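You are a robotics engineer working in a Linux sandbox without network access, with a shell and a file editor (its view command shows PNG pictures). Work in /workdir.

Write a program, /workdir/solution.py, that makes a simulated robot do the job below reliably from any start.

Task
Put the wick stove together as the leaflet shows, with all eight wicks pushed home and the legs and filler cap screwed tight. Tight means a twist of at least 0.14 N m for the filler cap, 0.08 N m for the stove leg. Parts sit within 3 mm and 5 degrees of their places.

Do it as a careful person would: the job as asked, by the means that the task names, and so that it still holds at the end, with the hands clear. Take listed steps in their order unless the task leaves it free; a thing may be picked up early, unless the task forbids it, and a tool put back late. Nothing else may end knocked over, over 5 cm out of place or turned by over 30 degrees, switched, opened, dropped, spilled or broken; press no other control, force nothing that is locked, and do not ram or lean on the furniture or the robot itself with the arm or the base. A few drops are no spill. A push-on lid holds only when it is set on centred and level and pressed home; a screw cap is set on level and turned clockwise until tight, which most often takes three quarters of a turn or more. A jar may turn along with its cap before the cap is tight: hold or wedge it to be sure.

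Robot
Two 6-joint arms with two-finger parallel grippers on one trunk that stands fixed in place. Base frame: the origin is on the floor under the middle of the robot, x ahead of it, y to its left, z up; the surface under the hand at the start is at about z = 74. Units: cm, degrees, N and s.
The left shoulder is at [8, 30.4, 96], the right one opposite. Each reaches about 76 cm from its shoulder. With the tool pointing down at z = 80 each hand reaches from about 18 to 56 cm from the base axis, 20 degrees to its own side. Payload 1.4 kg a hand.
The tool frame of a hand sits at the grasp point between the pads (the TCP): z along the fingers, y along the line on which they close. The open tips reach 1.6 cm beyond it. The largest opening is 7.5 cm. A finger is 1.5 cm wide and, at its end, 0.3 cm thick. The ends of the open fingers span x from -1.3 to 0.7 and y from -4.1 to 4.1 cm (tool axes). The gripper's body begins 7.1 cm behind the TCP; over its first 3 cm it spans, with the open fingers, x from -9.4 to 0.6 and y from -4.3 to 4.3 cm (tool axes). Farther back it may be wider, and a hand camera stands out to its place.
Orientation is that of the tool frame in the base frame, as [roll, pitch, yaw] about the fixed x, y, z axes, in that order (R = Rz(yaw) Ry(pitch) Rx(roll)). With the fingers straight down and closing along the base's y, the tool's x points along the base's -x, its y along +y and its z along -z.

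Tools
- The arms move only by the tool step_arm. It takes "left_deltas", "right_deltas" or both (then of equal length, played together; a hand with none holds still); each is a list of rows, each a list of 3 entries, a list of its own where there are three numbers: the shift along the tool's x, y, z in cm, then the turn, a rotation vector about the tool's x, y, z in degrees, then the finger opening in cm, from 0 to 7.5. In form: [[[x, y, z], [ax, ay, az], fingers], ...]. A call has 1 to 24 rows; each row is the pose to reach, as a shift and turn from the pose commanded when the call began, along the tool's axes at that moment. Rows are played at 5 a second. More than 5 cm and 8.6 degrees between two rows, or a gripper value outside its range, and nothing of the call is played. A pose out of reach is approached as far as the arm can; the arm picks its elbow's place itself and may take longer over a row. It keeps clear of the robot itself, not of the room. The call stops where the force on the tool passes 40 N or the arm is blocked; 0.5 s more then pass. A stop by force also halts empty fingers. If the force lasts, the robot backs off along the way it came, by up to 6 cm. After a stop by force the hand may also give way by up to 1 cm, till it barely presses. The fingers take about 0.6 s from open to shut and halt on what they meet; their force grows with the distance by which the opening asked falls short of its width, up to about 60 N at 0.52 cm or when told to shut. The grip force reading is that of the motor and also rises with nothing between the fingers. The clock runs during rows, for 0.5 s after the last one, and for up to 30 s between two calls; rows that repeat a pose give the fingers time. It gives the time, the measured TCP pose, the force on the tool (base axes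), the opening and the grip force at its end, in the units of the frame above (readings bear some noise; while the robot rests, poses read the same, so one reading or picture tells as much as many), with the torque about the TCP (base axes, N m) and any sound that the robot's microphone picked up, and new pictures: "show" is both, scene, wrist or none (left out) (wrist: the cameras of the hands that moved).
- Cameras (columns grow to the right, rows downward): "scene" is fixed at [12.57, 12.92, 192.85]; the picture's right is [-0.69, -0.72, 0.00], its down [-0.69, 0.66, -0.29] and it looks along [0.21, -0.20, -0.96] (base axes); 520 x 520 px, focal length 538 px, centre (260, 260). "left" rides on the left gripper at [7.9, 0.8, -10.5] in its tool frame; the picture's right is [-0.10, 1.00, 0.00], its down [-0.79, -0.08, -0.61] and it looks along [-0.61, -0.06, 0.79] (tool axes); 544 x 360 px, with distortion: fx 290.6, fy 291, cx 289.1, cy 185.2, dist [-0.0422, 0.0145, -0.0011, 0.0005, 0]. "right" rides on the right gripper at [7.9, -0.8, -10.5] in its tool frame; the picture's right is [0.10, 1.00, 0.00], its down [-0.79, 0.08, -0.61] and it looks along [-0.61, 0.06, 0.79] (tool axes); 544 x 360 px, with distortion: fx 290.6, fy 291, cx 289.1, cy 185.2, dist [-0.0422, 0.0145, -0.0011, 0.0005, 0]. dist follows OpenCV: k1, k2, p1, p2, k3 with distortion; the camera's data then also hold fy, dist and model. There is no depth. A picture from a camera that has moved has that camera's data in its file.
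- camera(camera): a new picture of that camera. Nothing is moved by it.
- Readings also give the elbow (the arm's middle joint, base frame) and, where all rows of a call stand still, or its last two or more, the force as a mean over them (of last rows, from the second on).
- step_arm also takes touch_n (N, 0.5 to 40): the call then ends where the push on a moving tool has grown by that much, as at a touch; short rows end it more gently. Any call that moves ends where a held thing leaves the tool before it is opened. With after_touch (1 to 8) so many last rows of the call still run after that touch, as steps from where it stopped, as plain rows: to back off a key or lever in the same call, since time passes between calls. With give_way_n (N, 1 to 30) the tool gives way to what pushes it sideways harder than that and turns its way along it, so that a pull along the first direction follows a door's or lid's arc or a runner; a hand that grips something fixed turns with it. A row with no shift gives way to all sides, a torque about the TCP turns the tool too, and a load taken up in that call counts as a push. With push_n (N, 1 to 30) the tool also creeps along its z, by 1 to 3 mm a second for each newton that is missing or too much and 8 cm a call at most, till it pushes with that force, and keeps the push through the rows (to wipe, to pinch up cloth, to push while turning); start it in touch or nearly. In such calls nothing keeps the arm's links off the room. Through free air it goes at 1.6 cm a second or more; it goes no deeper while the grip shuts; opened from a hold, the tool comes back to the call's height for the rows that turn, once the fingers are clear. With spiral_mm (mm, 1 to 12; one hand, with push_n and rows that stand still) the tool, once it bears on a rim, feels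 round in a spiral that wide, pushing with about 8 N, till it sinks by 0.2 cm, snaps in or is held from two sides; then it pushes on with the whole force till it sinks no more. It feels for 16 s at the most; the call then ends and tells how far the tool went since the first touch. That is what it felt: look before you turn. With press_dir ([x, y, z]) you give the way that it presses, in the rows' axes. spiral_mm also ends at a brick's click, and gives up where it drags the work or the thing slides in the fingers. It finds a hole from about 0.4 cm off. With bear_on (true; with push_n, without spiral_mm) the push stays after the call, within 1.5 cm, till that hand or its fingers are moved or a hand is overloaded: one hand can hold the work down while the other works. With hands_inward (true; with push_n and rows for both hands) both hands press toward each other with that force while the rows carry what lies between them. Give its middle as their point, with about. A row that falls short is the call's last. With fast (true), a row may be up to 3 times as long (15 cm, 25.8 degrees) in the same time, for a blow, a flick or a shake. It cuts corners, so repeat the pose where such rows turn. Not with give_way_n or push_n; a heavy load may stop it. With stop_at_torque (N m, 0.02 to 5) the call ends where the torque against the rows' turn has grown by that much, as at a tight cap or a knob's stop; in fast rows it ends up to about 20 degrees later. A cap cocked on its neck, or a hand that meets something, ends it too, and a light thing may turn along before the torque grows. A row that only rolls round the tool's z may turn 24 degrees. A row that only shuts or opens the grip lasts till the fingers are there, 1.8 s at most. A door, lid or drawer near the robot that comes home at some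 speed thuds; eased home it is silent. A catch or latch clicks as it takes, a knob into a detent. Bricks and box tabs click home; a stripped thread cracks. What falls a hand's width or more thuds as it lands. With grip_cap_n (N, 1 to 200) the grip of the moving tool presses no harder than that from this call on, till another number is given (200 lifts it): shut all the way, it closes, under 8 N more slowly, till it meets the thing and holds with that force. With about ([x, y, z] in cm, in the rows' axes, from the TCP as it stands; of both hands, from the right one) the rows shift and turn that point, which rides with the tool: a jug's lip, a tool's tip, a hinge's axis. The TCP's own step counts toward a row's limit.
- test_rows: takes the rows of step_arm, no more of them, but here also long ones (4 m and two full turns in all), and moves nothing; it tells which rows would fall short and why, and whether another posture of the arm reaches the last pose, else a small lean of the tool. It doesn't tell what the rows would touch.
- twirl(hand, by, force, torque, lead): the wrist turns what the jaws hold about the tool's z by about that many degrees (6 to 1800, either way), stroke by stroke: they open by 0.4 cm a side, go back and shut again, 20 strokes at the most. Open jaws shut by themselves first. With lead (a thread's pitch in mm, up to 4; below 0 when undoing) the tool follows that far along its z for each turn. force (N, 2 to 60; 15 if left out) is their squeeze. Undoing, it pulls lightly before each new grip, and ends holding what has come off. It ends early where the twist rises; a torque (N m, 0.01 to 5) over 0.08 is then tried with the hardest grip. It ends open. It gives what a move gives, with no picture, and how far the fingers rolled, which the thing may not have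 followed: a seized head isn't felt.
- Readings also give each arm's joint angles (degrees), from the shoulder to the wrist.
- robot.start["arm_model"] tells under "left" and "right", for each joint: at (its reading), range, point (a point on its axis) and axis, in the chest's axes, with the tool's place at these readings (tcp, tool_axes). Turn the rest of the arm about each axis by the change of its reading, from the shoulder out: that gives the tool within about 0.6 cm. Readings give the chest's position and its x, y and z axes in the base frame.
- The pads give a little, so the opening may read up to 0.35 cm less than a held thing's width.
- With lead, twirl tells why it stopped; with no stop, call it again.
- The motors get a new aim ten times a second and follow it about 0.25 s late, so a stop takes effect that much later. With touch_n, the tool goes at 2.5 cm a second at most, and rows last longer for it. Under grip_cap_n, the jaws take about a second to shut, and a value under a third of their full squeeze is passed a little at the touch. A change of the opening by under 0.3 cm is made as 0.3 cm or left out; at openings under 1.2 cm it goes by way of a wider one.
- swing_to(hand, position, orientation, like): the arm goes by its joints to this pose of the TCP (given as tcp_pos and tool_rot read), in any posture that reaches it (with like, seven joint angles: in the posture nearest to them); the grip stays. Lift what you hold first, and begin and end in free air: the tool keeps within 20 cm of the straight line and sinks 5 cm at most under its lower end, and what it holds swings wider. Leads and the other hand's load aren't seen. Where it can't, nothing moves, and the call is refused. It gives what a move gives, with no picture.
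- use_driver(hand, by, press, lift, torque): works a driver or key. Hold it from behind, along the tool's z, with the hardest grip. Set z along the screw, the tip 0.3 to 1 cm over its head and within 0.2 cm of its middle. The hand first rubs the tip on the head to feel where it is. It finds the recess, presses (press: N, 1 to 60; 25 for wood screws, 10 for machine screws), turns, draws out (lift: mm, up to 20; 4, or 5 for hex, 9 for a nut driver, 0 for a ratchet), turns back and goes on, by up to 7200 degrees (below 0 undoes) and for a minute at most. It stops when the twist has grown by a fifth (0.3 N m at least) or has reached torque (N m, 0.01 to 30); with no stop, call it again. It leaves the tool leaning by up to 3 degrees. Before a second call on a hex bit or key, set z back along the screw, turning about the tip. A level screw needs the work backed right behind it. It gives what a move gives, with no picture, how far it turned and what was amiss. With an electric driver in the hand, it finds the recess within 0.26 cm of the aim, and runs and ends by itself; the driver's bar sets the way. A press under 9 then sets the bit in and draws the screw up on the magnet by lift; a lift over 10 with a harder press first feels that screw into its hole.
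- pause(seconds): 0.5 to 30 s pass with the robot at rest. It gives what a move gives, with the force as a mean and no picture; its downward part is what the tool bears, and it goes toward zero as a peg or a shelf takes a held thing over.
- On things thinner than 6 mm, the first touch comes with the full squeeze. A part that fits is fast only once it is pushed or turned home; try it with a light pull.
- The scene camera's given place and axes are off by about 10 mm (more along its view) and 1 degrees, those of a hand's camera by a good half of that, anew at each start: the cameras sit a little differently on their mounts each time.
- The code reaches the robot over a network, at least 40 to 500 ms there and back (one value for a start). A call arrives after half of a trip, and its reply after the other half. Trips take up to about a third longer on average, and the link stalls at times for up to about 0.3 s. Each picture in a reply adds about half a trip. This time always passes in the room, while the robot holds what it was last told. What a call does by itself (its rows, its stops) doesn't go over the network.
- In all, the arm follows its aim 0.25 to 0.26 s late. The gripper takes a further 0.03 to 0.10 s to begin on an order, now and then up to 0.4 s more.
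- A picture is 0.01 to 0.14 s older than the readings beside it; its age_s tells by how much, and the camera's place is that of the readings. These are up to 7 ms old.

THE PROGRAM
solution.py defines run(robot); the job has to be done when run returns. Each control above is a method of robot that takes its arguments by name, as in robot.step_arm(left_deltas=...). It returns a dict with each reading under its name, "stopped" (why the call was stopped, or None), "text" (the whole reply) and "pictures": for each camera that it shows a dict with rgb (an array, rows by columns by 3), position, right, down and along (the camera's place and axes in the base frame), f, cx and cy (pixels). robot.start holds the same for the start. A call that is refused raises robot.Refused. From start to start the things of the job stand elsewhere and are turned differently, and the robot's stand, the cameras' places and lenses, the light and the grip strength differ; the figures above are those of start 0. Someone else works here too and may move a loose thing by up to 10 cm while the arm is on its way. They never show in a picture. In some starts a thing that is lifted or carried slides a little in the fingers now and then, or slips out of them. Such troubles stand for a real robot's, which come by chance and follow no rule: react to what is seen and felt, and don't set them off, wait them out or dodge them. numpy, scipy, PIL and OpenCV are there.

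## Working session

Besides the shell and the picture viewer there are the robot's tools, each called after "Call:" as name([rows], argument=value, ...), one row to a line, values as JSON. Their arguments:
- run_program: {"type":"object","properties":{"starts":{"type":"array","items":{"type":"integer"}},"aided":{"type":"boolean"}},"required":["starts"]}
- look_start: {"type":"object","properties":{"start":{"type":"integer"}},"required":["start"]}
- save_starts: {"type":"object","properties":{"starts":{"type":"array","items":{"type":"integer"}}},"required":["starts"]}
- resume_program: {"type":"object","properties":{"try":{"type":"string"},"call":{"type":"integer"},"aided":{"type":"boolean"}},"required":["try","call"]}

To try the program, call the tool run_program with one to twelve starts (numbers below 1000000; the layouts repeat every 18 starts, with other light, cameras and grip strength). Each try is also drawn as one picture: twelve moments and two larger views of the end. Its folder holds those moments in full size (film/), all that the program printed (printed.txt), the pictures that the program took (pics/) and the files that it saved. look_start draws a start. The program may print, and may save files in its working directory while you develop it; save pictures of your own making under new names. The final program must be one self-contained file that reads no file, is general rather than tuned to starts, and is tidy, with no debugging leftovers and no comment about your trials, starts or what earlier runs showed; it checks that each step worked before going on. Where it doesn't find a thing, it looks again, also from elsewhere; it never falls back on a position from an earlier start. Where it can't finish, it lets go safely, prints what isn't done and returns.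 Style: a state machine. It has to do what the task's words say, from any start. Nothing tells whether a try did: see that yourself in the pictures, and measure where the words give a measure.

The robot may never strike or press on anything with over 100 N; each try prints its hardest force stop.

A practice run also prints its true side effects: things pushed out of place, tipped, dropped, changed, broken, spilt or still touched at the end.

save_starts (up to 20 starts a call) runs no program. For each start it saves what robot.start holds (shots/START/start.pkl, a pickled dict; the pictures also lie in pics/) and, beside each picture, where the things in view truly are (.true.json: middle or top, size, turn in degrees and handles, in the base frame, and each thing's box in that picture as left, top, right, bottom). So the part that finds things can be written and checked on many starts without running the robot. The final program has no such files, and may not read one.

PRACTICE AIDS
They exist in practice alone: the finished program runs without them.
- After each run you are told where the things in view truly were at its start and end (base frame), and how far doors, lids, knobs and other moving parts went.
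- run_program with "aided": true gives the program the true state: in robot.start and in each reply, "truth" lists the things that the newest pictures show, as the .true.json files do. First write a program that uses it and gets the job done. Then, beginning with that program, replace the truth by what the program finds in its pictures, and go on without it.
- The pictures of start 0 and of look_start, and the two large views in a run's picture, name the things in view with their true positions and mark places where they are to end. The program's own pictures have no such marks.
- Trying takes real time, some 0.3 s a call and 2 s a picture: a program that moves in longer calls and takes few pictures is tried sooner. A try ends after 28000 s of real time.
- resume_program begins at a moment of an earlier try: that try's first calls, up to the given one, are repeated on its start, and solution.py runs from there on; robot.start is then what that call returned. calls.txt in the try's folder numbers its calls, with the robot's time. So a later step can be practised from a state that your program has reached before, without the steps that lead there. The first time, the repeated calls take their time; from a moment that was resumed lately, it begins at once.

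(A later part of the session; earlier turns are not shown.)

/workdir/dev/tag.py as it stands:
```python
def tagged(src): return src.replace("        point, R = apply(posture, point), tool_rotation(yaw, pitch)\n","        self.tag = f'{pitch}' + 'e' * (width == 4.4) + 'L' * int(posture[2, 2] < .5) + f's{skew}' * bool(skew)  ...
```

```bash
cd /workdir && cat src/50_handling.py
```

```text
# ---------------------------------------------------------------------------------------------
# Picking up, steering and screwing
# ---------------------------------------------------------------------------------------------


STOPOVER = 12.0  # the price of putting a thing down to grip it anew
STROKE = 130  # the longest turn of the hand in screwing
HANDY_TANK = 47.0  # how far ahead the tank may stand for all its seats to be in easy reach
SLIDING = (1.2, 0.25, 1.2, 1.5, 20.0, 1.5)  # how a thing may shift and turn between the pads
HOVER, PROBE = 0.5, 0.7  # how far above a tight spot a thing is lined up, and how deep it is tried
PECKS = [(0.0, 0)] + [(radius, angle) for radius in (0.22, 0.44) for angle in (0, 180, 60, 240, 120, 300)]


class Plan:
    """Which hand takes a thing how, and the thing's poses (of all that are alike) at both ends."""

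    def __init__(self, thing, starts, goals):
        """The cheapest of the ways to hold the thing that both ends have in common."""
        self.thing, self.price, self.direct = thing, np.inf, True
        self.depth, self.turned, self.setbacks = None, 0, 0  # how far the thing has got
        for hand, grip in filter(goals.get, starts):
            (first, start), (last, goal) = starts[hand, grip], goals[hand, grip]
            if first + last + grip.cost < self.price:
                self.hand, self.grip, self.start, self.goal = hand, grip, start, goal
                self.price = first + last + grip.cost


def offset(kind, T, goal):
    """How far a part's foot is from a goal: sideways, upwards, and in degrees."""
    off = inverse(goal) @ T
    angle = tilt(off) if kind.round else min(gap(off, turn)[1] for turn in kind.turns)
    return norm(off[:2, 3]), off[2, 3], angle


def drawn_back(tool, by):
    """A tool pose moved as steeply up as may be at right angles to the fingers' closing."""
    return shifted(tool, by * unit(UP - tool[:3, 1] * np.clip(tool[2, 1], -0.6, 0.6)))


def ready_pose(kind, grip, T):
    """From where the tool comes down to a grip."""
    return drawn_back(T @ grip.T, kind.height - grip.T[2, 3] + 2.9 if tilt(T) < 45 else kind.lying[2, 3] + 2.6)


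class Worker(Looker):
    """The room, with the skills that all steps share."""

    def __init__(self, link):
        super().__init__(link)
        self.work_site = None  # points that the watching hand must see, and tool poses that it must leave free
        self.shunned = []  # hands and grips that have failed

    # Planning

    def plan(self, things, goal, drop, screwed=False):
        """The first move on the cheapest way to bring one of the things to the goal.

        The thing comes down on the goal from a height of drop, and may have to be screwed on there.
        """
        kind = things[0].kind
        holds = list(itertools.product(self.hands, kind.grips))
        goals = self.ways(things[0], goal, holds, drop, screwed)
        best = self.first_move({t: self.ways(t, t.T, holds, self.lift_for(t)) for t in things}, holds, goals)
        for thing in things:
            if best.price == np.inf:
                rough = self.ways(thing, thing.T, itertools.product(self.hands, kind.rough_grips), 3.0)
                handiest = sorted(rough, key=lambda hold: rough[hold][0] + hold[1].cost)[:8]
                best = self.first_move({thing: rough}, holds + handiest, goals)
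        if best.price == np.inf:
            things[0].lost = True
            raise Trouble(f"no hand can bring the {kind.name} to its place")
        return best

    def first_move(self, starts, holds, goals):
        """The best plan from the things' starts, straight to the goal or by way of one or two stopovers."""
        plans, some = [Plan(thing, start, goals) for thing, start in starts.items()], next(iter(starts))
        if any(starts.values()) and min(plan.price for plan in plans) > STOPOVER + 5:
            stops = [(self.ways(some, T, holds, 3.0), price) for T, price in self.stopovers(some.kind)]
            last = [price + Plan(None, stop, goals).price for stop, price in stops]
            for (stop, price), direct in zip(stops, last):
                onward = min([direct] + [price + Plan(None, stop, b).price + end for (b, _), end in zip(stops, last)])
                for thing, start in starts.items():
                    plans.append(Plan(thing, start, stop))
                    plans[-1].price, plans[-1].direct = plans[-1].price + onward, False
        return min(plans, key=lambda plan: plan.price)

    def place_aside(self, plan):
        """The handiest pose in which the held thing can be put down."""
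        options = [(extra + price, goal) for T, extra in self.stopovers(plan.thing.kind)
                   for price, goal in self.ways(plan.thing, T, [(plan.hand, plan.grip)], 3.0).values()]
        return min(options, key=lambda option: option[0])[1] if options else None

    def ways(self, thing, T, holds, rise, screwed=False):
        """For each hand and grip that can hold the thing at a pose: a price, and the best of all poses alike."""
        ways, poses = {}, thing.kind.alike(T)
        for hand, grip in holds:
            best = np.inf
            for bound, k in sorted((strain(hand, P @ grip.T, grip.rough), k) for k, P in enumerate(poses)):
                price = self.price(hand, thing, grip, poses[k], rise, screwed) if bound < best else np.inf
                if price < best:
                    best, ways[hand, grip] = price, (price, poses[k])
        return ways

    def price(self, hand, thing, grip, T, rise, screwed):
        """How awkward and cramped it is to hold the thing so, and to raise and swing it."""
        tools = [drawn_back(T @ grip.T, height) for height in (0, rise / 2, rise)]
        if tilt(T) > 45 and abs(tools[0][2, 1]) > 0.2 and thing.kind.round:
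            return np.inf
        price = max(strain(hand, tool, grip.rough) for tool in tools) + 8 * self.shunned.count((hand, grip))
        if price < np.inf:
            room = self.clearance(hand, tools, grip.opening, [thing], other_arm=False, snug=grip.rough)
            price += max(0, 4 - 4 * room, 5 - 15 * room) if room > (-0.3 if grip.rough else 0.1) else np.inf
        if price < np.inf and screwed:
            low, high = self.swing(hand, thing, tools[0], T[:3, 3], grip.opening, 15)
            price += 3 * (STROKE / (high - low) - 1) if high - low >= 30 else np.inf
            price += 10 * self.hidden(hand, tools[0], apply(raised(T, 2), thing.kind.halo), [thing])
        return price

    def free_spots(self, radius, count):
        """Level places on and between the boards with nothing near them, handy for both arms first."""
        front = max(board.place[0] for board in self.boards) - 15 + radius
        places = self.ground(self.tank.place, self.tank.place[0] - front, 8, 32)[::5, ::5].reshape(-1, 3)
        rings = [polar(r, a, 0.7) for r in np.arange(0, radius + 3.1, 1.0) for a in range(0, 360, 20)]
        probes = places[:, None] + rings
        free = self.distance(probes.reshape(-1, 3), self.standing()).reshape(len(places), -1).min(1) > 0.6
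        places = places[free & (np.ptp(self.level(probes), axis=1) == 0)]
        reach = np.max([np.abs(norm((places - arm_root(hand.side))[:, :2]) - 40) for hand in self.hands], 0)
        spots = []
        for place in places[np.argsort(reach)]:
            if len(spots) < count and all(norm(place - spot) > 8 for spot in spots):
                spots.append(place)
        return spots

    def stopovers(self, kind):
        """Poses in which a part may be put down for a new grip, each with its price."""
        spots = self.free_spots(kind.radius, 5) if kind is not WICK else []
        stands = [(spot, STOPOVER) for spot in spots]
        if kind is REST:
            stands += [(apply(self.tank.T, polar(8.7, a + b, RING_FOOT + 0.33)), 1.5 * STOPOVER)
                       for a in (0, 120, 240) for b in (-28, 28)]
        stops = [(pose(spot, rot_z(a)), price) for spot, price in stands for a in range(0, 1 if kind.round else 180, 30)]
        if any(tilt(thing.T) > 45 for thing in self.loose(kind)) or kind is WICK:
            stops += [(pose(spot, rot_z(a)) @ kind.lying, 1.2 * STOPOVER)
                      for spot in self.free_spots(max(kind.radius, kind.height / 2), 4)
                      for a in range(0, 180 if kind.reversible else 360, 45)]
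        return stops

    def swing(self, hand, thing, tool, axis, opening, step):
        """The angles between which the tool can swing round an upright axis, at most a stroke apart."""
        def free(angle):
            T = about(axis, rot_z(angle)) @ tool
            return (strain(hand, T) < np.inf
                    and self.clearance(hand, [T], opening, [thing], other_arm=False) > 0.15)

        ends, ways = {-step: 0, step: 0}, [-step, step]
        while ways and ends[step] - ends[-step] + step <= STROKE:
            way = ways.pop(0)
            if free(ends[way] + way):
                ends[way] += way
                ways.append(way)
        return ends[-step], ends[step]

    def on_stove(self, thing):
        return norm((thing.place - self.tank.place)[:2]) < 10

    def lift_for(self, thing):
        """How far a thing must come up to be free of what it stands in."""
        if self.on_stove(thing):
            return max(3.0, 1.0 + max(t.place[2] + t.kind.height for t in self.things if t.fitted) - thing.place[2])
        return 4.5 if thing.kind in (WICK, LEG) else 3.0

    # Picking up and letting go

    def make_way(self, hand, tools):
        """Parks the other hand unless it is well clear of this one at the tool poses."""
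        other = self.other(hand)
        balls = np.stack([arm_balls(hand.side, T, WIDEST) for T in tools])
        if arms_apart(balls, arm_balls(other.side, other.tool, other.opening)) < 4:
            self.park(other)

    def move(self, hand, goal, within=0.3):
        """Travels to the goal, and has the other hand make way if need be."""
        self.make_way(hand, [goal])
        path = self.route(hand, goal)
        if path is None:
            self.park(self.other(hand))
        self.travel(hand, goal, within, path)

    def locate(self, plan):
        """Looks at the thing from just above, or else from near there, till its pose is sure."""
        thing, hand, grip = plan.thing, plan.hand, plan.grip
        thing.T, hand.asked, misses = plan.start, grip.opening, 0
        self.make_way(hand, [thing.T @ grip.T])
        for _ in range(4):
            self.move(hand, self.vantage(hand, thing, ready_pose(thing.kind, grip, thing.T), 0.4 * misses))
            before = thing.T
            if not self.look_at(thing, hand):
                thing.T, misses = before, misses + 1
            elif np.dot(gap(before @ grip.T, thing.T @ grip.T), (1, 0.15)) < 0.7:
                return
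            if misses == 2:
                thing.lost = True
                self.blanks.append((thing.kind, thing.middle))
                raise Trouble(f"the {thing.kind.name} is not where it was")

    def grasp(self, plan):
        thing, hand, grip = plan.thing, plan.hand, plan.grip
        self.locate(plan)
        above, tool = ready_pose(thing.kind, grip, thing.T), thing.T @ grip.T
        if hand.joints_for(tool)[1] < -2 or self.clearance(hand, [tool], grip.opening, [thing], snug=True) < -0.5:
            raise Trouble(f"the {thing.kind.name} cannot be gripped that way")
        if gap(hand.tool, above)[0] > 1.5:
            hand.asked += 1.2 * (self.clearance(hand, [tool], grip.opening + 1.2, [thing]) > 0.2)
            self.move(hand, above)
        hand.glide([between(above, tool, 0.15), tool], 1.0, 0.15)
        width = hand.grip(0)
        if not max(0.05, grip.width - 0.45) < width < grip.width + grip.slack + 0.45:
            thing.lost = True
            raise Trouble(f"the fingers missed the {thing.kind.name}")
        thing.T = tool @ grip.hold
        hand.load, hand.hold, hand.held_width = thing, inverse(hand.tool) @ thing.T, width
        hand.hold[1, 3] = grip.hold[1, 3]

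    def let_go(self, hand, opening, rise):
        here, hand.load = hand.tool, None
        hand.follow([here])
        hand.grip(opening)
        if gap(hand.aim, hand.read)[0] > 0.5:
            hand.aim = hand.read
        hand.follow([raised(here, rise)], 1.5)

    def put_down(self, plan):
        """Sets the held thing down on a level surface."""
        hand, thing, tool = plan.hand, plan.thing, plan.goal @ plan.grip.T
        self.move(hand, drawn_back(tool, 4.5 if thing.kind is WICK else 2.5))
        match([hand.shot()], [thing], [0.4, 0.05, 0.4, 1, 5, 5], 0.75, 6, hand.tool, 14,
              others=self.scenery(hand, [thing]))
        hand.hold = inverse(hand.tool) @ thing.T
        down = (tool @ hand.hold)[:3, :3] @ plan.goal[2, :3]
        goal = pose(plan.goal[:3, 3], turn_onto(unit(down), UP) @ (tool @ hand.hold)[:3, :3])
        hand.glide([raised(goal @ inverse(hand.hold), 0.8)], 1.0, 0.2)
        hand.follow([raised(goal @ inverse(hand.hold), -0.35)], step=0.4, rest=1)
        self.let_go(hand, plan.grip.opening, 3.5)
        thing.T = goal

    def way_in(self):
        """How far the tank should come nearer, without passing the table's edge."""
        return self.tank.place[0] - max(HANDY_TANK, self.table_edge() + 11)

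    def draw_tank_near(self):
        """Pulls a far tank in by its neck, as far as the way is free."""
        tank, rim = self.tank, np.array([polar(10, a, 0.8) for a in range(90, 271, 10)])

        def run(angle):
            steps = np.arange(0.0, self.way_in(), 0.5)
            gaps = [self.distance(tank.place + rim + polar(d, angle), self.standing([tank])).min() for d in steps]
            return 0.5 * len(list(itertools.takewhile(lambda room: room > min(0.7, gaps[0] - 0.1), gaps)))

        angle = max((180, 172, 188, 164, 196), key=run)
        if run(angle) < 3:
            return
        neck, way = Thing(TANK_NECK, tank.T @ pose(NECK - UP)), polar(run(angle), angle)
        holds = list(itertools.product(self.hands, TANK_NECK.grips))
        self.things.remove(tank)
        plan = Plan(neck, *(self.ways(neck, T, holds, 3.0) for T in (neck.T, shifted(neck.T, way))))
        self.things.append(tank)
        if plan.price < np.inf:
            hand, tool = plan.hand, plan.start @ plan.grip.T
            hand.asked = plan.grip.opening
            self.move(hand, raised(tool, 3.0))
            self.follow_stove(hand)
            tool = shifted(tool, apply(tank.T, NECK - UP) - neck.place)
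            hand.glide([raised(tool, 2.0), tool], 1.0, 0.15)
            hand.grip(0)
            before = hand.tool
            hand.follow([shifted(tool, way)], 0.8, rest=2)
            tank.T = shifted(tank.T, (hand.tool - before)[:3, 3] * (1, 1, 0))
            self.let_go(hand, plan.grip.opening, 5.0)
            self.find_stove(hand)

    # Steering by eye

    def watch(self, hand, anew=False):
        """Sets the other hand to see the work from the side, across the line of sight from this hand."""
        watcher, (points, tools) = self.other(hand), self.work_site
        middle, distance = points.mean(0), 20 + 0.7 * np.ptp(points, axis=0).max()
        balls = np.stack([arm_balls(hand.side, T, hand.opening + 2) for T in tools])
        eye = apply(tools[0], hand.mount[:3, 3])

        def cost(T):
            room = arms_apart(balls, arm_balls(watcher.side, T, WIDEST))
            crossing = abs(sind(heading(middle - apply(T, watcher.mount[:3, 3])) - heading(middle - eye)))
            stale = 3.0 * (anew and gap(T, watcher.tool)[0] < 8)
            return 6 * (1 - crossing) + max(0, 7 - room) + stale if room > 4 else np.inf

        watcher.asked = WIDEST
        views = self.viewpoints(watcher, points, [hand.load], distance, 50, cost)
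        best = list(itertools.islice(views, 1))
        if anew or not best or np.dot(gap(best[0], watcher.tool), (1, 0.15)) > 9 or cost(watcher.tool) > cost(best[0]) + 1:
            self.go_to_any(watcher, itertools.chain(best, views))

    def two_views(self, hand):
        """Shots of the work from the hand and from the watching hand, set right by the stove."""
        own = self.anchored(hand)[0]
        for loose in (1.0, 1.5, 2.0):
            side, anchored = self.anchored(self.other(hand), loose)
            if anchored:
                return [own, side]
            self.watch(hand, anew=True)
        raise Trouble("the stove is not where it was")

    def sight(self, thing, hand):
        """Where the cameras see a thing in or under a hand, in relation to the stove; None if they do not."""
        shots = self.two_views(hand)
        tool = shots[0].T @ inverse(hand.mount)
        others = [t for t in self.things if t.shape and t is not thing] + gripper_bodies(tool, hand.opening)
        lean, pivot = (1.5, pose(tool[:3, 3])) if hand.load else (0.5, pose(thing.middle))
        usual = np.array([0.25, 0.25, 0.25, lean, lean, FLAT if thing.kind.round else 1.5])
        guesses = [(usual, pivot, 3, (8, 0)), (3.5 * usual, pivot, 3, (28, 10)), (SLIDING, tool, 12, (28, 10))]
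        best, seen = Fit(np.eye(4), 0.0, 0), None
        for spread, frame, tries, jump in guesses[:3 if hand.load else 2]:
            body = Body(thing.shape, tool @ hand.hold if hand.load else thing.T)
            outcome = match(shots, [body], spread, 0.7, tries, frame, others=others, jump=jump)
            if outcome.good(max(0.45, best.agreement + 0.12), 5 if hand.load and spread is usual else 12):
                best, seen = outcome, body.T
            if best.agreement > 0.6:
                break
        if seen is not None and hand.load:
            hand.hold = inverse(tool) @ seen
            thing.T = hand.tool @ hand.hold
        return seen

    def pose_to_bring(self, hand, goal):
        """Looks at the held thing. Gives the tool pose that brings it to the goal, and the way left."""
        thing = hand.load
        seen = self.sight(thing, hand)
        hand.check_load()
        if seen is None:
            raise Trouble(f"the {thing.kind.name} is not seen in the fingers")
        if thing.kind.round:
            goal = pose(goal[:3, 3], turn_onto(seen[:3, 2], goal[:3, 2]) @ seen[:3, :3])
        return goal @ inverse(seen) @ hand.tool, offset(thing.kind, seen, goal)

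    def steer(self, hand, goal, within):
        """Brings the held thing to the goal by eye. Gives the tool's pose for that."""
        for _ in range(4):
            tool, (aside, height, angle) = self.pose_to_bring(hand, goal)
            if aside < within and abs(height) < 0.6 and angle < 1.5:
                break
            hand.glide([raised(tool, max(0, min(height, 0.8))), tool], 1.0, 0.15)
        hand.settle(tool, 0.15)
        return tool

    def thread(self, hand, mouth, depth):
        """Brings the held thing past a tight spot, which it meets at the pose mouth, a depth above its seat.

        A thing that catches there is lifted and tried a little aside. Gives the tool's pose at the mouth.
        """
        unsure = heading(mouth[:3, 3] - apply(self.other(hand).tool, self.other(hand).mount[:3, 3]))
        for radius, angle in PECKS:
            aim = shifted(mouth, polar(radius, unsure + angle))
            tool = raised(self.steer(hand, raised(aim, HOVER), 0.2), -HOVER)
            allowed = 0.27 + max(0.0, PROBE - depth)
            for harder in (False, True):
                hand.settle(hand.braced(raised(tool, -PROBE - 0.4)) if harder else raised(tool, -PROBE), 0.15, 0.3)
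                short = hand.tool[2, 3] - tool[2, 3] + PROBE
                upright, (aside, height, lean) = self.pose_to_bring(hand, raised(aim, -PROBE))
                if short < allowed and aside < 0.7 and height + hand.load.kind.radius * sind(lean) < allowed + 0.15:
                    return raised(upright, PROBE)
                if height > PROBE - 0.05 or aside > 0.7:
                    break
            hand.follow([raised(tool, HOVER + 0.2)], 1.0)
        raise Trouble(f"the {hand.load.kind.name} does not go in")

    @staticmethod
    def lower(hand, end, beyond):
        """Lets the held thing down to the tool pose, and tells what is left of the way."""
        hand.follow([raised(end, -beyond)], step=0.5, rest=1, touch_n=16)
        hand.check_load()
        return hand.tool[2, 3] - end[2, 3]

    @staticmethod
    def push_home(hand, depth):
        """Works the held thing down a tube, with a wiggle against binding. Tells what is left of the depth."""
        end, left = raised(hand.tool, -depth), depth
        for _ in range(12):
            height = max(left - 1.5, -0.7)
            stopped = hand.settle(hand.braced(raised(end, height)), 0.3)
            before, left = left, hand.tool[2, 3] - end[2, 3]
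            if stopped or hand.force[2] > 28 or left < 0.1 and before < 0.8 or before < 0.4:
                break
        return left

    # Screwing

    def screw(self, hand, thing, grip, torque):
        """Turns the held thing clockwise, stroke by stroke, till fresh grips turn it no further."""
        start, axis = raised(thing.T @ grip.T, -0.15), thing.place
        low, high = self.swing(hand, thing, start, axis, grip.opening, 5)
        hand.load, stops = None, 0

        def arc(a, b, tool=start):
            return [about(axis, rot_z(x)) @ tool for x in np.linspace(a, b, 16)[1:]]

        hand.follow(arc(0, low, raised(hand.tool, -0.3)), stop_at_torque=2 * torque)
        angle = heading((hand.tool @ inverse(start))[:3, 0])
        total = -angle
        for _ in range(2200 // max(30, int(high - low))):
            hand.grip(grip.opening)
            back = min(high, max(angle, low + 45)) if stops else high
            hand.follow(arc(angle, back), turn=24, fast=True)
            hand.grip(0)
            quick = total + back - low < 900 and not stops
            stopped = hand.follow(arc(back, low), turn=18 if quick else 4 if stops else 8, fast=quick,
                                  stop_at_torque=torque * (2 if stops else 1))
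            if abs(hand.opening - grip.width) > 0.45 or stopped and "torque" not in stopped:
                raise Trouble(f"the fingers lost the {thing.kind.name}")
            angle = heading((hand.tool @ inverse(start))[:3, 0])
            total, stops = total + back - angle, stops + 1 if stopped else 0
            if stops >= 3 and back - angle < 30:
                return total
        hand.load, hand.hold = thing, grip.hold
        raise Trouble(f"the {thing.kind.name} does not come tight")
```

```bash
cd /workdir && cat src/60_assembly.py; cat dev/x4.py
```

```text
# ---------------------------------------------------------------------------------------------
# The assembly, as a state machine
# ---------------------------------------------------------------------------------------------

PATIENCE = 7  # how often things may go wrong on the way to one seat


class Seat:
    """A part's place on the tank, and the way into it as heights above that place.

    mouths: where the part meets a tight spot. set_on: where it stands before it is pushed or screwed home.
    """

    def __init__(self, kind, T, mouths, set_on=0.0, torque=0.0):
        self.kind, self.T, self.mouths, self.set_on, self.torque = kind, T, mouths, set_on, torque
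        self.entry, self.thing = mouths[0] + 1.7, None


def leaflet_seats():
    """All seats, in the order of the leaflet."""
    def at(point, z):
        return pose((point[0], point[1], z))

    return ([Seat(CAP, at(NECK, TANK_TOP), [1.05], 0.48, 0.25)]
            + [Seat(WICK, at(tube, WICK_FOOT), [8.0], 6.5) for tube in TUBES]
            + [Seat(NARROW, pose(7.5 * UP), [4.9, 2.5]), Seat(SPREADER, pose(13.95 * UP), [0.65]),
               Seat(WIDE, pose(6.45 * UP), [10.0, 5.95, 3.55]), Seat(CASING, pose(5.55 * UP), [10.7, 0.85])]
            + [Seat(LEG, at(stud, TANK_TOP), [1.18], 0.33, 0.15) for stud in STUDS]
            + [Seat(RING, pose(RING_FOOT * UP), [1.1])]
            + [Seat(REST, raised(slot, RING_FOOT + 0.33), [0.86]) for slot in SLOTS])


class Assembly(Worker):
    """Each state is a method that returns the next state, or raises Trouble."""

    def __init__(self, link):
        super().__init__(link)
        self.seats, self.seat, self.job, self.troubles = leaflet_seats(), None, None, 0
        self.surveyed = False

    def open_seats(self):
        return [seat for seat in self.seats if seat.thing is None]

    def goal(self, height=0.0):
        """The pose of the part in hand, a height above its seat."""
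        return raised(self.tank.T @ self.job.in_tank, height)

    def start(self):
        self.survey()
        self.surveyed, self.troubles = True, 0
        return self.arrange

    def arrange(self):
        """Brings a far tank within reach, after moving any part that stands in its way."""
        self.job = None
        if self.way_in() < 3:
            return self.choose
        track = [Thing(TANK, shifted(self.tank.T, (-d, 0, 0))) for d in np.linspace(2, self.way_in(), 3)]
        for thing in [t for kind in COUNTS for t in self.loose(kind)]:
            if self.level(thing.place) == TABLE and norm((track[-1].place - thing.place)[:2]) < 10.7 + thing.kind.radius:
                self.things += track
                spots = self.free_spots(thing.kind.radius, 1)
                del self.things[-len(track):]
                if spots and self.troubles < 3:
                    self.job = self.plan([thing], pose(spots[0]), 3.0)
                    self.job.direct = False
                    return self.pick_up
        self.draw_tank_near()
        return self.choose

    def choose(self):
        """Takes the next seat of the leaflet; of several alike, the farthest."""
        self.job, self.troubles = None, 0
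        if not self.open_seats():
            return self.finish
        alike = [seat for seat in self.open_seats() if seat.kind is self.open_seats()[0].kind]
        source = np.mean([t.place for t in self.loose(alike[0].kind)] or [self.tank.place], 0)
        shoulder = arm_root(self.nearest_hand(source).side)
        self.seat = max(alike, key=lambda seat: norm(apply(self.tank.T, seat.T[:3, 3]) - shoulder))
        return self.fetch

    def fetch(self):
        seat, self.job = self.seat, None
        if not self.loose(seat.kind):
            self.search(seat.kind, self.tank.place, self.homes(seat.kind))
        things = sorted(self.loose(seat.kind), key=lambda thing: norm(thing.place - self.tank.place))
        things = things[:1 if self.on_stove(things[0]) else 3]
        self.job = self.plan(things, self.tank.T @ seat.T, seat.entry, seat.torque > 0)
        self.job.in_tank = inverse(self.tank.T) @ self.job.goal
        return self.pick_up

    def pick_up(self):
        job = self.job
        self.grasp(job)
        job.hand.glide([drawn_back(job.hand.tool, self.lift_for(job.thing))], 1.5, 1.0)
        return self.carry if job.direct else self.stop_over

    def stop_over(self):
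        self.put_down(self.job)
        return self.fetch if self.seat else self.arrange

    def carry(self):
        seat, hand = self.seat, self.job.hand
        tools = [self.goal(height) @ inverse(hand.hold) for height in (seat.mouths[-1], seat.entry + 1, 0)]
        if seat.torque:
            tools += [about(self.goal()[:3, 3], rot_z(a)) @ tools[-1] for a in (-65, -30, 30, 65)]
        part = np.vstack([seat.kind.hull[::1 + len(seat.kind.hull) // 12], seat.kind.halo])
        marks = apply(self.tank.T, [polar(7, a, max(7, seat.T[2, 3])) for a in range(0, 360, 60)])
        self.work_site = np.vstack([apply(self.goal(seat.mouths[-1] + HOVER), part), marks]), tools
        self.move(hand, self.goal(seat.entry) @ inverse(hand.hold))
        self.watch(hand)
        return self.insert

    def insert(self):
        """Brings the part past each tight spot, and lets it down."""
        seat, job, hand = self.seat, self.job, self.job.hand
        for height, lower in zip(seat.mouths, [h + HOVER for h in seat.mouths[1:]] + [seat.set_on]):
            tool = raised(self.thread(hand, self.goal(height), height - seat.set_on), lower - height)
            left = self.lower(hand, tool, 0.25 * (lower == seat.set_on))
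            if left > 0.45 and seat.kind is not WICK:
                raise Trouble(f"the {seat.kind.name} does not go down")
        job.thing.T, job.depth = tool @ hand.hold, seat.set_on + left
        return self.fasten if seat.torque else self.press if seat.set_on else self.release

    def press(self):
        self.job.depth = max(0, self.push_home(self.job.hand, self.job.depth))
        return self.release

    def fasten(self):
        self.job.turned += self.screw(self.job.hand, self.job.thing, self.job.grip, self.seat.torque)
        self.job.depth = 0
        return self.release

    def release(self):
        job = self.job
        self.let_go(job.hand, job.grip.opening, job.thing.kind.height - job.grip.T[2, 3] + 3.2)
        job.thing.T = self.goal()
        return self.inspect

    def inspect(self):
        """Makes sure that the part sits where it belongs. One that came tight after many turns does."""
        seat, job, thing = self.seat, self.job, self.job.thing
        self.follow_stove(self.other(job.hand))
        if job.turned < 600 and not self.sits_right():
            self.watch(job.hand, anew=True)
            if not self.sits_right():
                raise Trouble(f"the {seat.kind.name} does not sit right")
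        thing.T, thing.fitted, seat.thing = self.goal(), True, thing
        return self.choose

    def sits_right(self):
        seat, job, thing = self.seat, self.job, self.job.thing
        thing.T = self.goal(job.depth or 0.0)
        seen = self.sight(thing, job.hand)
        thing.lost = seen is None
        if thing.lost:
            return False
        aside, height, lean = offset(seat.kind, seen, self.goal())
        thing.T, job.depth = seen, max(0.0, height) if seat.set_on and aside < 1.0 else None
        return aside < 0.6 and height + seat.kind.radius * sind(lean) < 0.4 and lean < 6

    def regrip(self):
        """Takes hold again of a part that is on its seat but not yet home."""
        job = self.job
        job.start = self.goal(job.depth)
        self.grasp(job)
        return self.fasten if self.seat.torque else self.press

    def recover(self):
        """Gets the hands free of what went wrong, finds what was lost, and takes the step up again."""
        job = self.job
        if not self.surveyed:
            return self.start
        if job and job.hand.load:
            return self.try_again
        if job:
            self.let_go(job.hand, job.grip.opening, 4.0)
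        if job and norm((job.hand.tool[:3, 3] - self.tank.place)[:2]) < 15:
            self.follow_stove(self.other(job.hand))
        if job and job.depth is not None and self.seat.set_on and not job.thing.lost:
            return self.regrip
        self.job = None
        for thing in [t for t in self.things if t.lost]:
            self.things.remove(thing)
            self.search(thing.kind, thing.middle, [self.settled(thing), *self.homes(thing.kind)])
        return self.fetch if self.seat else self.arrange

    def try_again(self):
        """Lifts the part in hand off the stove for a new try. After the second, it is put down for another grip."""
        job = self.job
        job.setbacks, job.depth = job.setbacks + 1, None
        if job.direct and self.on_stove(job.thing):
            rise = self.goal(self.seat.entry)[2, 3] - job.thing.place[2]
            job.hand.follow([raised(job.hand.tool, max(0, rise))], 1.0)
            self.follow_stove(self.other(job.hand))
        if job.setbacks > 1 and self.divert():
            self.shunned.append((job.hand, job.grip))
        return self.carry if job.direct else self.stop_over

    def divert(self):
        """Sends the part in hand to a free place instead of its goal, if there is one."""
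        goal = self.place_aside(self.job)
        if goal is not None:
            self.job.goal, self.job.direct = goal, False
        return goal is not None

    def give_up(self):
        """Puts down what is held, where that can be done."""
        if self.job and self.job.hand.load:
            if not self.divert():
                self.job.goal = self.job.start
            self.put_down(self.job)
        return self.finish

    def finish(self):
        for hand in self.hands:
            if hand.load or hand.asked == 0:
                self.let_go(hand, hand.opening + 1.5, 4.0)
        for hand in sorted(self.hands, key=lambda hand: -norm(hand.tool[:3, 3] - (45, 0, TABLE))):
            self.park(hand)

    def work(self, state):
        while state:
            try:
                state = state()
            except (Trouble, ValueError, cv2.error) as trouble:
                print(f"{state.__name__}: {trouble}")
                self.troubles += 1
                ways_on = [self.recover] * PATIENCE + [self.give_up, self.give_up, self.finish, self.finish, None]
                state = ways_on[self.troubles - 1]
        left = [seat.kind.name for seat in self.open_seats()]
        print("Not fitted: " + ", ".join(left) if left else "The stove is put together.")


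def run(robot):
    assembly = Assembly(Link(robot))
    assembly.work(assembly.start)
# full run with checkpoints and truth notes; RESUME='path' continues from a checkpoint; UNTIL=n stops after n seats
TRUE={'filler cap':'filler cap','wick':'cotton wick','narrow sleeve':'narrow pierced sleeve','flame spreader':'flame spreader','wide sleeve':'wide pierced sleeve','casing':'burner casing','leg':'stove leg','top ring':'top ring','pan rest':'pan rest'}
def true_offset(w):
    L=w.hands[0].link.state.get('truth',[]); tank=[t for t in L if t['name']=='stove tank']
    if not tank or not w.seat: return ''
    F=pose((*tank[0]['centre'][:2],74),rot_z(tank[0]['yaw']+90)); want=w.seat.T[:3,3]+w.seat.kind.height/2*UP
    P=[(apply(inverse(F),t['centre'])-want,t.get('tilt')) for t in L if t['name']==TRUE[w.seat.kind.name]]
    return min(P,key=lambda p:norm(p[0])) if P else ''
def _state(name):
    f=getattr(Assembly,name)
    def g(self):
        if name=='choose':
            checkpoint(self,f'{len(self.seats)-len(self.open_seats())} done')
            if len(self.seats)-len(self.open_seats())>=globals().get('UNTIL',99): return None
        else: note('--',name,self.seat.kind.name if self.seat else '',true_offset(self) if name in('fasten','press','release','recover') else '')
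        try: r=f(self)
        except Trouble as e: note('!! TROUBLE',e); checkpoint(self,'trouble',True); raise
        except Exception: note('!! TROUBLE EXC',traceback.format_exc()); raise
        if name=='inspect': note('   TRUE',true_offset(self))
        if name=='start':
            for t in self.things:
                if t.kind is not WICK: note('THING',t.kind.name,t.middle,round(tilt(t.T)),round(heading(t.T[:3,0])))
        return r
    g.__name__=name; setattr(Assembly,name,g)
for n in [n for n,f in vars(Assembly).items() if callable(f) and f.__code__.co_argcount==1 and n not in('open_seats','sits_right','divert')]: _state(n)
_plan=Worker.plan
def _p(self,*a,**k):
    t=time.time(); p=_plan(self,*a,**k); note('   PLAN',p.thing.kind.name,p.thing.place,'%.0fs'%(time.time()-t),p.hand.side,p.grip.tag,p.grip.width,round(p.price,1),'' if p.direct else p.goal[:3,3]); return p
Worker.plan=_p
_bring=Worker.pose_to_bring
def _b(self,*a):
    r=_bring(self,*a); note('   OFF',np.array(r[1])); return r
Worker.pose_to_bring=_b
_offset=offset
def offset(*a):
    r=_offset(*a)
    if sys._getframe(1).f_code.co_name=='sits_right': note('   INSPECT',np.array(r))
    return r
_screw=Worker.screw
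def _s(self,*a):
    r=_screw(self,*a); note('   SCREWED',round(r)); return r
Worker.screw=_s
_push=Worker.push_home
def _ph(*a):
    r=_push(*a); note('   PUSHED',round(r,2)); return r
Worker.push_home=staticmethod(_ph)
_steer=Worker.steer
def _st(self,*a):
    note('   PECK'); return _steer(self,*a)
Worker.steer=_st
_vant=Looker.vantage
def _v(self,hand,thing,T,change):
    V=_vant(self,hand,thing,T,change)
    if gap(V,T)[0]>.01: note('   VANTAGE',np.array(gap(V,T)).round())
    return V
Looker.vantage=_v
def body(robot):
    link=Link(robot)
    if 'RESUME' in globals():
        w=restore(RESUME,link); fresh=leaflet_seats()
        for a,b in zip(w.seats,fresh): b.thing=a.thing
        w.seats=fresh; w.work(w.choose)
    else:
        w=Assembly(link); w.seats=[x for x in w.seats if x.kind not in globals().get('SKIP',())]; w.work(w.start)
run=dev_run(body)
```

```bash
cd /workdir && sleep 120; cat /tmp/o0 /tmp/o1 | grep ^24; cat dev/build.py; cat dev/shots.py; cat dev/cp.py; cat dev/t_plan.py
```

```text
24_8 ring.71 wick.52 leaf.58 casi.54 wide.63 narr.58 spre.80 ring.77 cap.64 rest.69 rest.64 rest.55?[42  8]t21 24 55s
24_10 ring.70 wick.42 leaf.62 casi.46 wide.74 narr.69 spre.90 ring.64 cap.88 rest.56 rest.44 26 69s
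24_12 ring.81 wick.63 leaf.62 casi.74 wide.82 narr.63 spre.90 ring.73 cap.92 rest.95?[ 53 -45] rest.68 rest.98 22 46s
24_9 ring.73 wick.45 leaf.61 casi.40 wide.74 narr.63 spre.61 ring.75 cap.95 rest.64?[ 40 -47] rest.64 rest.59 25 53s
24_11 ring.69 wick.48 leaf.76 casi.58t7 wide.73t9 narr.87 spre.60 ring.70 cap.85 rest.87 rest.60 rest.58t5 32 60s
import sys,glob
# build.py [extra files...] : src/*.py (+ dev/hooks.py + extras) -> solution.py ; KEY=VALUE args are appended
src='\n\n'.join(open(f).read().strip('\n')+'\n' for f in sorted(glob.glob('/workdir/src/*.py')))
files=[a for a in sys.argv[1:] if '=' not in a]
exec(open('/workdir/dev/tag.py').read())
if files: src=tagged(src)+open('/workdir/dev/hooks.py').read()+''.join('\n'+a+'\n' for a in sys.argv[1:] if '=' in a)+''.join('\n'+open('/workdir/dev/'+f).read() for f in files)
compile(src,'solution.py','exec'); open('/workdir/solution.py','w').write(src); print(len(src.splitlines()),'lines')
# shots_of(run,w,a,b): all shots taken between calls a and b, posed by the world w ; true_things(run,w)
exec(open('/workdir/dev/cp.py').read())
NAMES={'narrow pierced sleeve':NARROW,'flame spreader':SPREADER,'wide pierced sleeve':WIDE,'burner casing':CASING,'pan rest':REST,'filler cap':CAP,'top ring':RING,'stove leg':LEG,'cotton wick':WICK}
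def cps(run): return sorted(int(f[:-4]) for f in os.listdir(rundir(run)+'/cp'))
def shots_of(run,w,a,b):
    F_of(run); s=int(run.split('_')[1]); st=pickle.load(open(f'/workdir/shots/{s}/start.pkl','rb')); L=FL(); L.state=dict(st); M={x:Hand(L,x).mount for x in ('left','right')}
    moves={}
    for l in open(rundir(run)+'/log.txt'):
        m=re.match(r'#(\d+) t\d+ (\w) .* o (\S+)',l)
        if m: moves[int(m[1])]=m[2],float(m[3])
    files=sorted(glob.glob(rundir(run)+'/pics/*.png'),key=lambda f:int(os.path.basename(f).split('_')[0])); op={'l':7.5,'r':7.5}; k=0; out=[]
    for n in range(1,b+1):
        if n in moves: op[moves[n][0]]=moves[n][1]; continue
        if n>=a:
            side=files[k-NP[run]][:-4].split('_')[-1]; p=picture(run,(n,side,k)); h=w.hands[side=='right']; read=stated_camera(p)@inverse(M[side]); tool=true_pose(side,read,h.errors)
            sh=Shot(p,tool@h.mount,gripper_bodies(tool,op[side[0]])); sh.taken=h,read,op[side[0]]; sh.call=(n,side,k); out.append(sh)
        k+=1
    return out
def true_things(run,w):
    s=int(run.split('_')[1])%18; S=pickle.load(open(rundir(f'{16 if s<9 else 17}_{s}')+'/survey.pkl','rb')); seen=[]
    for t in S['truth']+[t for l in S['looks'] for t in l[3]]:
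        if not any(t['name']==u['name'] and norm(np.array(t['centre'])-u['centre'])<.5 for u in seen): seen.append(t)
    tt=[t for t in seen if t['name']=='stove tank'][0]; M=w.tank.T@inverse(pose((*tt['centre'][:2],74),rot_z(tt['yaw']+90)))
    return [(NAMES[t['name']],apply(M,t['centre'])) for t in seen if t['name'] in NAMES]
def survey_of(run):
    """the world just before take_stock, and the survey's shots"""
    w=world(run,cps(run)[0]); L=open(rundir(run)+'/log.txt').read(); end=int(re.findall(r'\n#(\d+)',L.split('EV board')[0])[-1])+1
    m=re.search(r'THING tank \[(.*?)\] \d+ (\S+)',L); p=np.array(m[1].split(),float)
    if norm(p[:2]-w.tank.place[:2])>.1: w.tank.T=pose((*p[:2],74),rot_z(float(m[2])))
    w.things=[w.tank,Thing(UNSEEN,pose(w.tank.place))]; w.boards=[]; w.blanks=[]; w.shunned=[]
    return w,shots_of(run,w,1,end)[-22:]
RUNS=[f'23_{s}' for s in range(8)]+[f'24_{s}' for s in range(8,16)]
# world(run, n): the Assembly at a checkpoint, with a fake link whose readings follow the aims
exec(open('/workdir/dev/refit.py').read())
class FL:
    def __init__(s): s.state={}
def put(hand,T,opening=None):
    st=hand.link.state; st[hand.side+'_tcp_pos']=T[:3,3].tolist(); st[hand.side+'_tool_rot']=Rotation.from_matrix(T[:3,:3]).as_euler('xyz',degrees=True).tolist(); hand.aim=T
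    st[hand.side+'_opening']=(hand.held_width if hand.load else hand.asked) if opening is None else opening; st[hand.side+'_force']=[0,0,0]
def world(run,n):
    link=FL(); SH=shapes()
    class U(pickle.Unpickler):
        def persistent_load(self,p):
            if p[0]=='kind': return [k for k in globals().values() if isinstance(k,Kind) and k.name==p[1]][0]
            if p[0]=='shape': return SH[p[1]]
            return link if p[0]=='link' else globals()[p[1]]
    if n<0: n=sorted(int(f[:-4]) for f in os.listdir(rundir(run)+'/cp'))[-n-1]
    w=U(open(f'{rundir(run)}/cp/{n}.pkl','rb')).load()
    for h in w.hands: put(h,h.aim)
    return w
exec(open('/workdir/dev/surv.py').read())
NAMES={'narrow pierced sleeve':NARROW,'flame spreader':SPREADER,'wide pierced sleeve':WIDE,'burner casing':CASING,'pan rest':REST}
K={k.name:k for k in globals().values() if isinstance(k,Kind)}
def layout(s):
    S=surv(s); w=Assembly(FL(S['start'])); w.things=[Thing(K[n],T) for n,T in pickle.load(open(f'/workdir/dev/lay{s}.pkl','rb'))]
    w.tank=w.things[0]; w.tank.fitted=True; w.boards=w.things[1:3]
    tt=[t for t in S['all'] if t['name']=='stove tank'][0]; M=w.tank.T@inverse(pose((*tt['centre'][:2],74),rot_z(tt['yaw']+90)))
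    for t in S['all']:
        if t['name'] in NAMES:
            k=NAMES[t['name']]; c=apply(M,t['centre']); L=[x for x in w.things if x.kind is k]
            if min([norm(x.middle-c) for x in L],default=99)>2:
                if len(L)==COUNTS[k]: w.things.remove(L[-1])
                R=rot_z(t['yaw'])@(rot_x(90) if t['tilt']>60 else np.eye(3)); w.things.append(Thing(k,pose(c,R)@pose(-k.height/2*UP)))
    for t in w.loose(REST):
        if abs(wrap(tilt(t.T),90))<4:
            k=2 if tilt(t.T)<45 else 1; t.T=about(t.middle,turn_onto(t.T[:3,k]*np.sign(t.T[2,k]),UP))@t.T; t.T=raised(t.T,w.level(t.middle)-apply(t.T,REST.hull)[:,2].min())
    if w.missing(CAP): w.things.append(Thing(CAP,pose((22,47,74))))
    return w
if __name__=='__main__':
  for s in map(int,sys.argv[1:]):
    w=layout(s); out=[]; t0=time.time(); w.things=[t for t in w.things if t.place[0]>18]; w.draw_tank_near=lambda:0
    while w.arrange()!=w.choose: w.job.thing.T=w.job.goal; out.append(f'clear {w.job.thing.kind.name} {w.job.goal[:3,3]}')
    w.tank.T[0,3]-=w.way_in()*(w.way_in()>=3)
    while w.open_seats():
        w.choose(); seat=w.seat
        if not w.loose(seat.kind): seat.thing=1; continue
        txt=seat.kind.name.split()[-1][:3]+':'
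        for hop in range(4):
            things=sorted(w.loose(seat.kind),key=lambda t:norm(t.place-w.tank.place))[:3]; thing=things[0]
            try: p=w.plan(things,w.tank.T@seat.T,seat.entry,seat.torque>0)
            except Trouble: txt+=f'NONE{thing.place[:2].round().astype(int)}t{tilt(thing.T):.0f}'; break
            thing=p.thing; thing.T=p.goal; sw=''
            if p.direct and seat.torque: lo,hi=w.swing(p.hand,thing,p.goal@p.grip.T,p.goal[:3,3],p.grip.opening,5); sw=f'/{hi-lo}'
            txt+=f"{p.hand.side[0]}{p.grip.tag}{sw}"+(f'({p.price:.0f})' if p.price>12 else '')
            if p.direct: break
            txt+=f">{'F' if p.goal[2,3]>85 else 'T'}{'l' if tilt(p.goal)>45 else ''}>"
        if seat.kind in (CAP,REST) or p.price>12 or 'NONE' in txt or '>' in txt: out.append(txt)
        thing.T=w.tank.T@seat.T; thing.fitted=True; seat.thing=thing
    print(s,w.tank.place[:2].round(),' '.join(out).replace('wic:',''),'%.0fs'%(time.time()-t0),flush=True)
```

```bash
cd /workdir && sleep 100; cat /tmp/o0 /tmp/o1 | grep -E "^24_1[345]"; (timeout 500 python3 dev/t_plan.py 9 0 16 > /tmp/p0 2>&1 &) ; timeout 450 python3 dev/t_plan.py 17 11 3 > /tmp/p1 2>&1; sleep 5; cat /tmp/p0 /tmp/p1
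```

```text
24_14 ring.72 wick.41 leaf.54 casi.69 wide.66 narr.65 spre.48 ring.72 cap.92 rest.67?[ 64 -19]t26 rest.62 rest.67 29 58s
24_13 ring.86 wick.41 leaf.55 casi.65 wide.54 narr.49 spre.51 ring.66 cap.97 rest.86?[ 61 -22] rest.68 rest.51t90 30 74s
24_15 ring.73 wick.44 leaf.61 casi.68 wide.68 narr.70 spre.74 ring.79 cap.65 rest.71 rest.56?[ 38 -29] rest.63 22 43s
9 [48. -2.] cap:r30/130 leg:l40/60(16) res:r40 res:r10(20)>T>r30e res:r20 45s
0 [43.  3.] cap:l20/110 res:r40 res:r0e(27)>T>l40 res:r5s10(21)>T>r20 77s
17 [49. 15.] cap:l30/130 res:l20e res:l30 res:r40eLs20(45)>Tl>r-30eL(15) 55s
11 [47.  6.] cap:l30/130 res:l20e res:r40e res:r30 35s
3 [48.  4.] cap:l20/110 res:r10(23)>T>l40e res:r50e res:r-30eL(17) 60s
```

```bash
cd /workdir && python3 dev/build.py x4.py UNTIL=9
```

```text
2564 lines
```

Call:
run_program(starts=[12,14], aided=true)

```text
start 12: the program ran to its end; ended at 774 s after 392 calls; force stops 0; side effects: none; picture: runs/026_start12/film.png
truly, at the start (base frame, cm): stove tank middle [59.0, 2.0, 79.0], turned -87.0 degrees; cotton wick middle [45.5, -13.8, 80.2], turned -90.0 degrees; cotton wick middle [45.5, -17.3, 80.2], turned -90.0 degrees; cotton wick middle [45.5, -20.8, 80.2], turned -90.0 degrees; cotton wick middle [45.5, -24.3, 80.2], turned -90.0 degrees; cotton wick middle [45.5, -27.8, 80.2], turned -90.0 degrees; cotton wick middle [45.5, -31.3, 80.2], turned -90.0 degrees; cotton wick middle [45.5, -34.8, 80.2], turned -90.0 degrees; cotton wick middle [45.5, -38.3, 80.2], turned -90.0 degrees; narrow pierced sleeve middle [43.3, 2.5, 77.5], turned 104.0 degrees; flame spreader middle [54.5, -24.0, 76.3], turned -90.0 degrees; wide pierced sleeve middle [68.0, -17.5, 79.9], turned -90.0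 degrees; burner casing middle [69.5, -30.4, 81.2], turned -84.0 degrees; top ring middle [62.2, 30.0, 77.0], turned -89.0 degrees; pan rest middle [73.0, -40.2, 76.5], turned 110.0 degrees; pan rest middle [46.9, -46.2, 75.5], turned -165.0 degrees
truly, at the end (base frame, cm): stove tank middle [50.1, 2.6, 79.0], turned -86.0 degrees; cotton wick middle [53.1, 4.1, 81.2], turned -70.0 degrees; cotton wick middle [51.1, 5.8, 81.2], turned -56.0 degrees; cotton wick middle [48.6, 5.6, 81.2], turned -70.0 degrees; cotton wick middle [47.1, 1.1, 81.2], turned -41.0 degrees; cotton wick middle [53.3, 1.6, 81.2], turned -41.0 degrees; cotton wick middle [51.6, -0.4, 81.2], turned -56.0 degrees; cotton wick middle [49.0, -0.6, 81.2], turned -41.0 degrees; cotton wick middle [46.9, 3.7, 81.2], turned -40.0 degrees; narrow pierced sleeve middle [48.3, 22.5, 78.5], turned 104.0 degrees; flame spreader middle [54.5, -24.0, 76.3], turned -90.0 degrees; wide pierced sleeve middle [68.0, -17.5, 79.9], turned -90.0 degrees; burner casing middle [69.5, -30.4, 81.2], turned -84.0 degrees; top ring middle [62.2, 30.0, 77.0], turned -89.0 degrees; pan rest middle [73.0, -40.2, 76.5], turned 110.0 degrees; pan rest middle [46.9, -46.2, 75.5], turned -165.0 degrees
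Not fitted: narrow sleeve, flame spreader, wide sleeve, casing, leg, leg, leg, top ring, pan rest, pan rest, pan rest

start 14: the program ran to its end; ended at 686 s after 427 calls; force stops 1, the hardest at 40 N; side effects: none; picture: runs/026_start14/film.png
truly, at the start (base frame, cm): stove tank middle [45.4, 14.9, 79.0], turned -88.0 degrees; cotton wick middle [30.5, -3.7, 80.2], turned -90.0 degrees; cotton wick middle [30.5, -7.2, 80.2], turned -90.0 degrees; cotton wick middle [30.5, -10.7, 80.2], turned -90.0 degrees; cotton wick middle [30.5, -14.2, 80.2], turned -90.0 degrees; cotton wick middle [30.5, -17.7, 80.2], turned -90.0 degrees; cotton wick middle [30.5, -21.2, 80.2], turned -90.0 degrees; cotton wick middle [30.5, -24.7, 80.2], turned -90.0 degrees; cotton wick middle [30.5, -28.2, 80.2], turned -90.0 degrees; narrow pierced sleeve middle [31.9, -33.2, 77.5], turned -10.0 degrees; flame spreader middle [39.5, -14.0, 76.3], turned -90.0 degrees; wide pierced sleeve middle [44.7, -3.9, 79.9], turned 12.0 degrees; burner casing middle [51.9, -23.8, 81.2], turned -174.0 degrees; top ring middle [47.2, 42.4, 77.0], turned -93.0 degrees; pan rest middle [49.8, -33.1, 75.5], turned -13.0 degrees; pan rest middle [41.5, -22.8, 76.5], turned -53.0 degrees
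truly, at the end (base frame, cm): stove tank middle [45.3, 15.0, 79.0], turned -89.0 degrees; cotton wick middle [46.5, 18.1, 81.2], turned -46.0 degrees; cotton wick middle [48.3, 16.3, 81.2], turned -30.0 degrees; cotton wick middle [44.0, 18.1, 81.2], turned -29.0 degrees; cotton wick middle [48.4, 13.7, 81.2], turned -88.0 degrees; cotton wick middle [42.2, 16.2, 81.2], turned -75.0 degrees; cotton wick middle [46.6, 11.9, 81.3], turned -88.0 degrees; cotton wick middle [42.2, 13.7, 81.2], turned -71.0 degrees; cotton wick middle [44.0, 11.9, 81.3], turned -29.0 degrees; narrow pierced sleeve middle [31.9, -33.2, 77.5], turned -10.0 degrees; flame spreader middle [39.5, -14.0, 76.3], turned -90.0 degrees; wide pierced sleeve middle [44.7, -3.9, 79.9], turned 12.0 degrees; burner casing middle [51.9, -23.8, 81.2], turned -174.0 degrees; top ring middle [47.2, 42.4, 77.0], turned -93.0 degrees; pan rest middle [49.8, -33.1, 75.5], turned -13.0 degrees; pan rest middle [41.5, -22.8, 76.5], turned -53.0 degrees
inspect: the wick does not sit right
Not fitted: narrow sleeve, flame spreader, wide sleeve, casing, leg, leg, leg, top ring, pan rest, pan rest, pan rest
```

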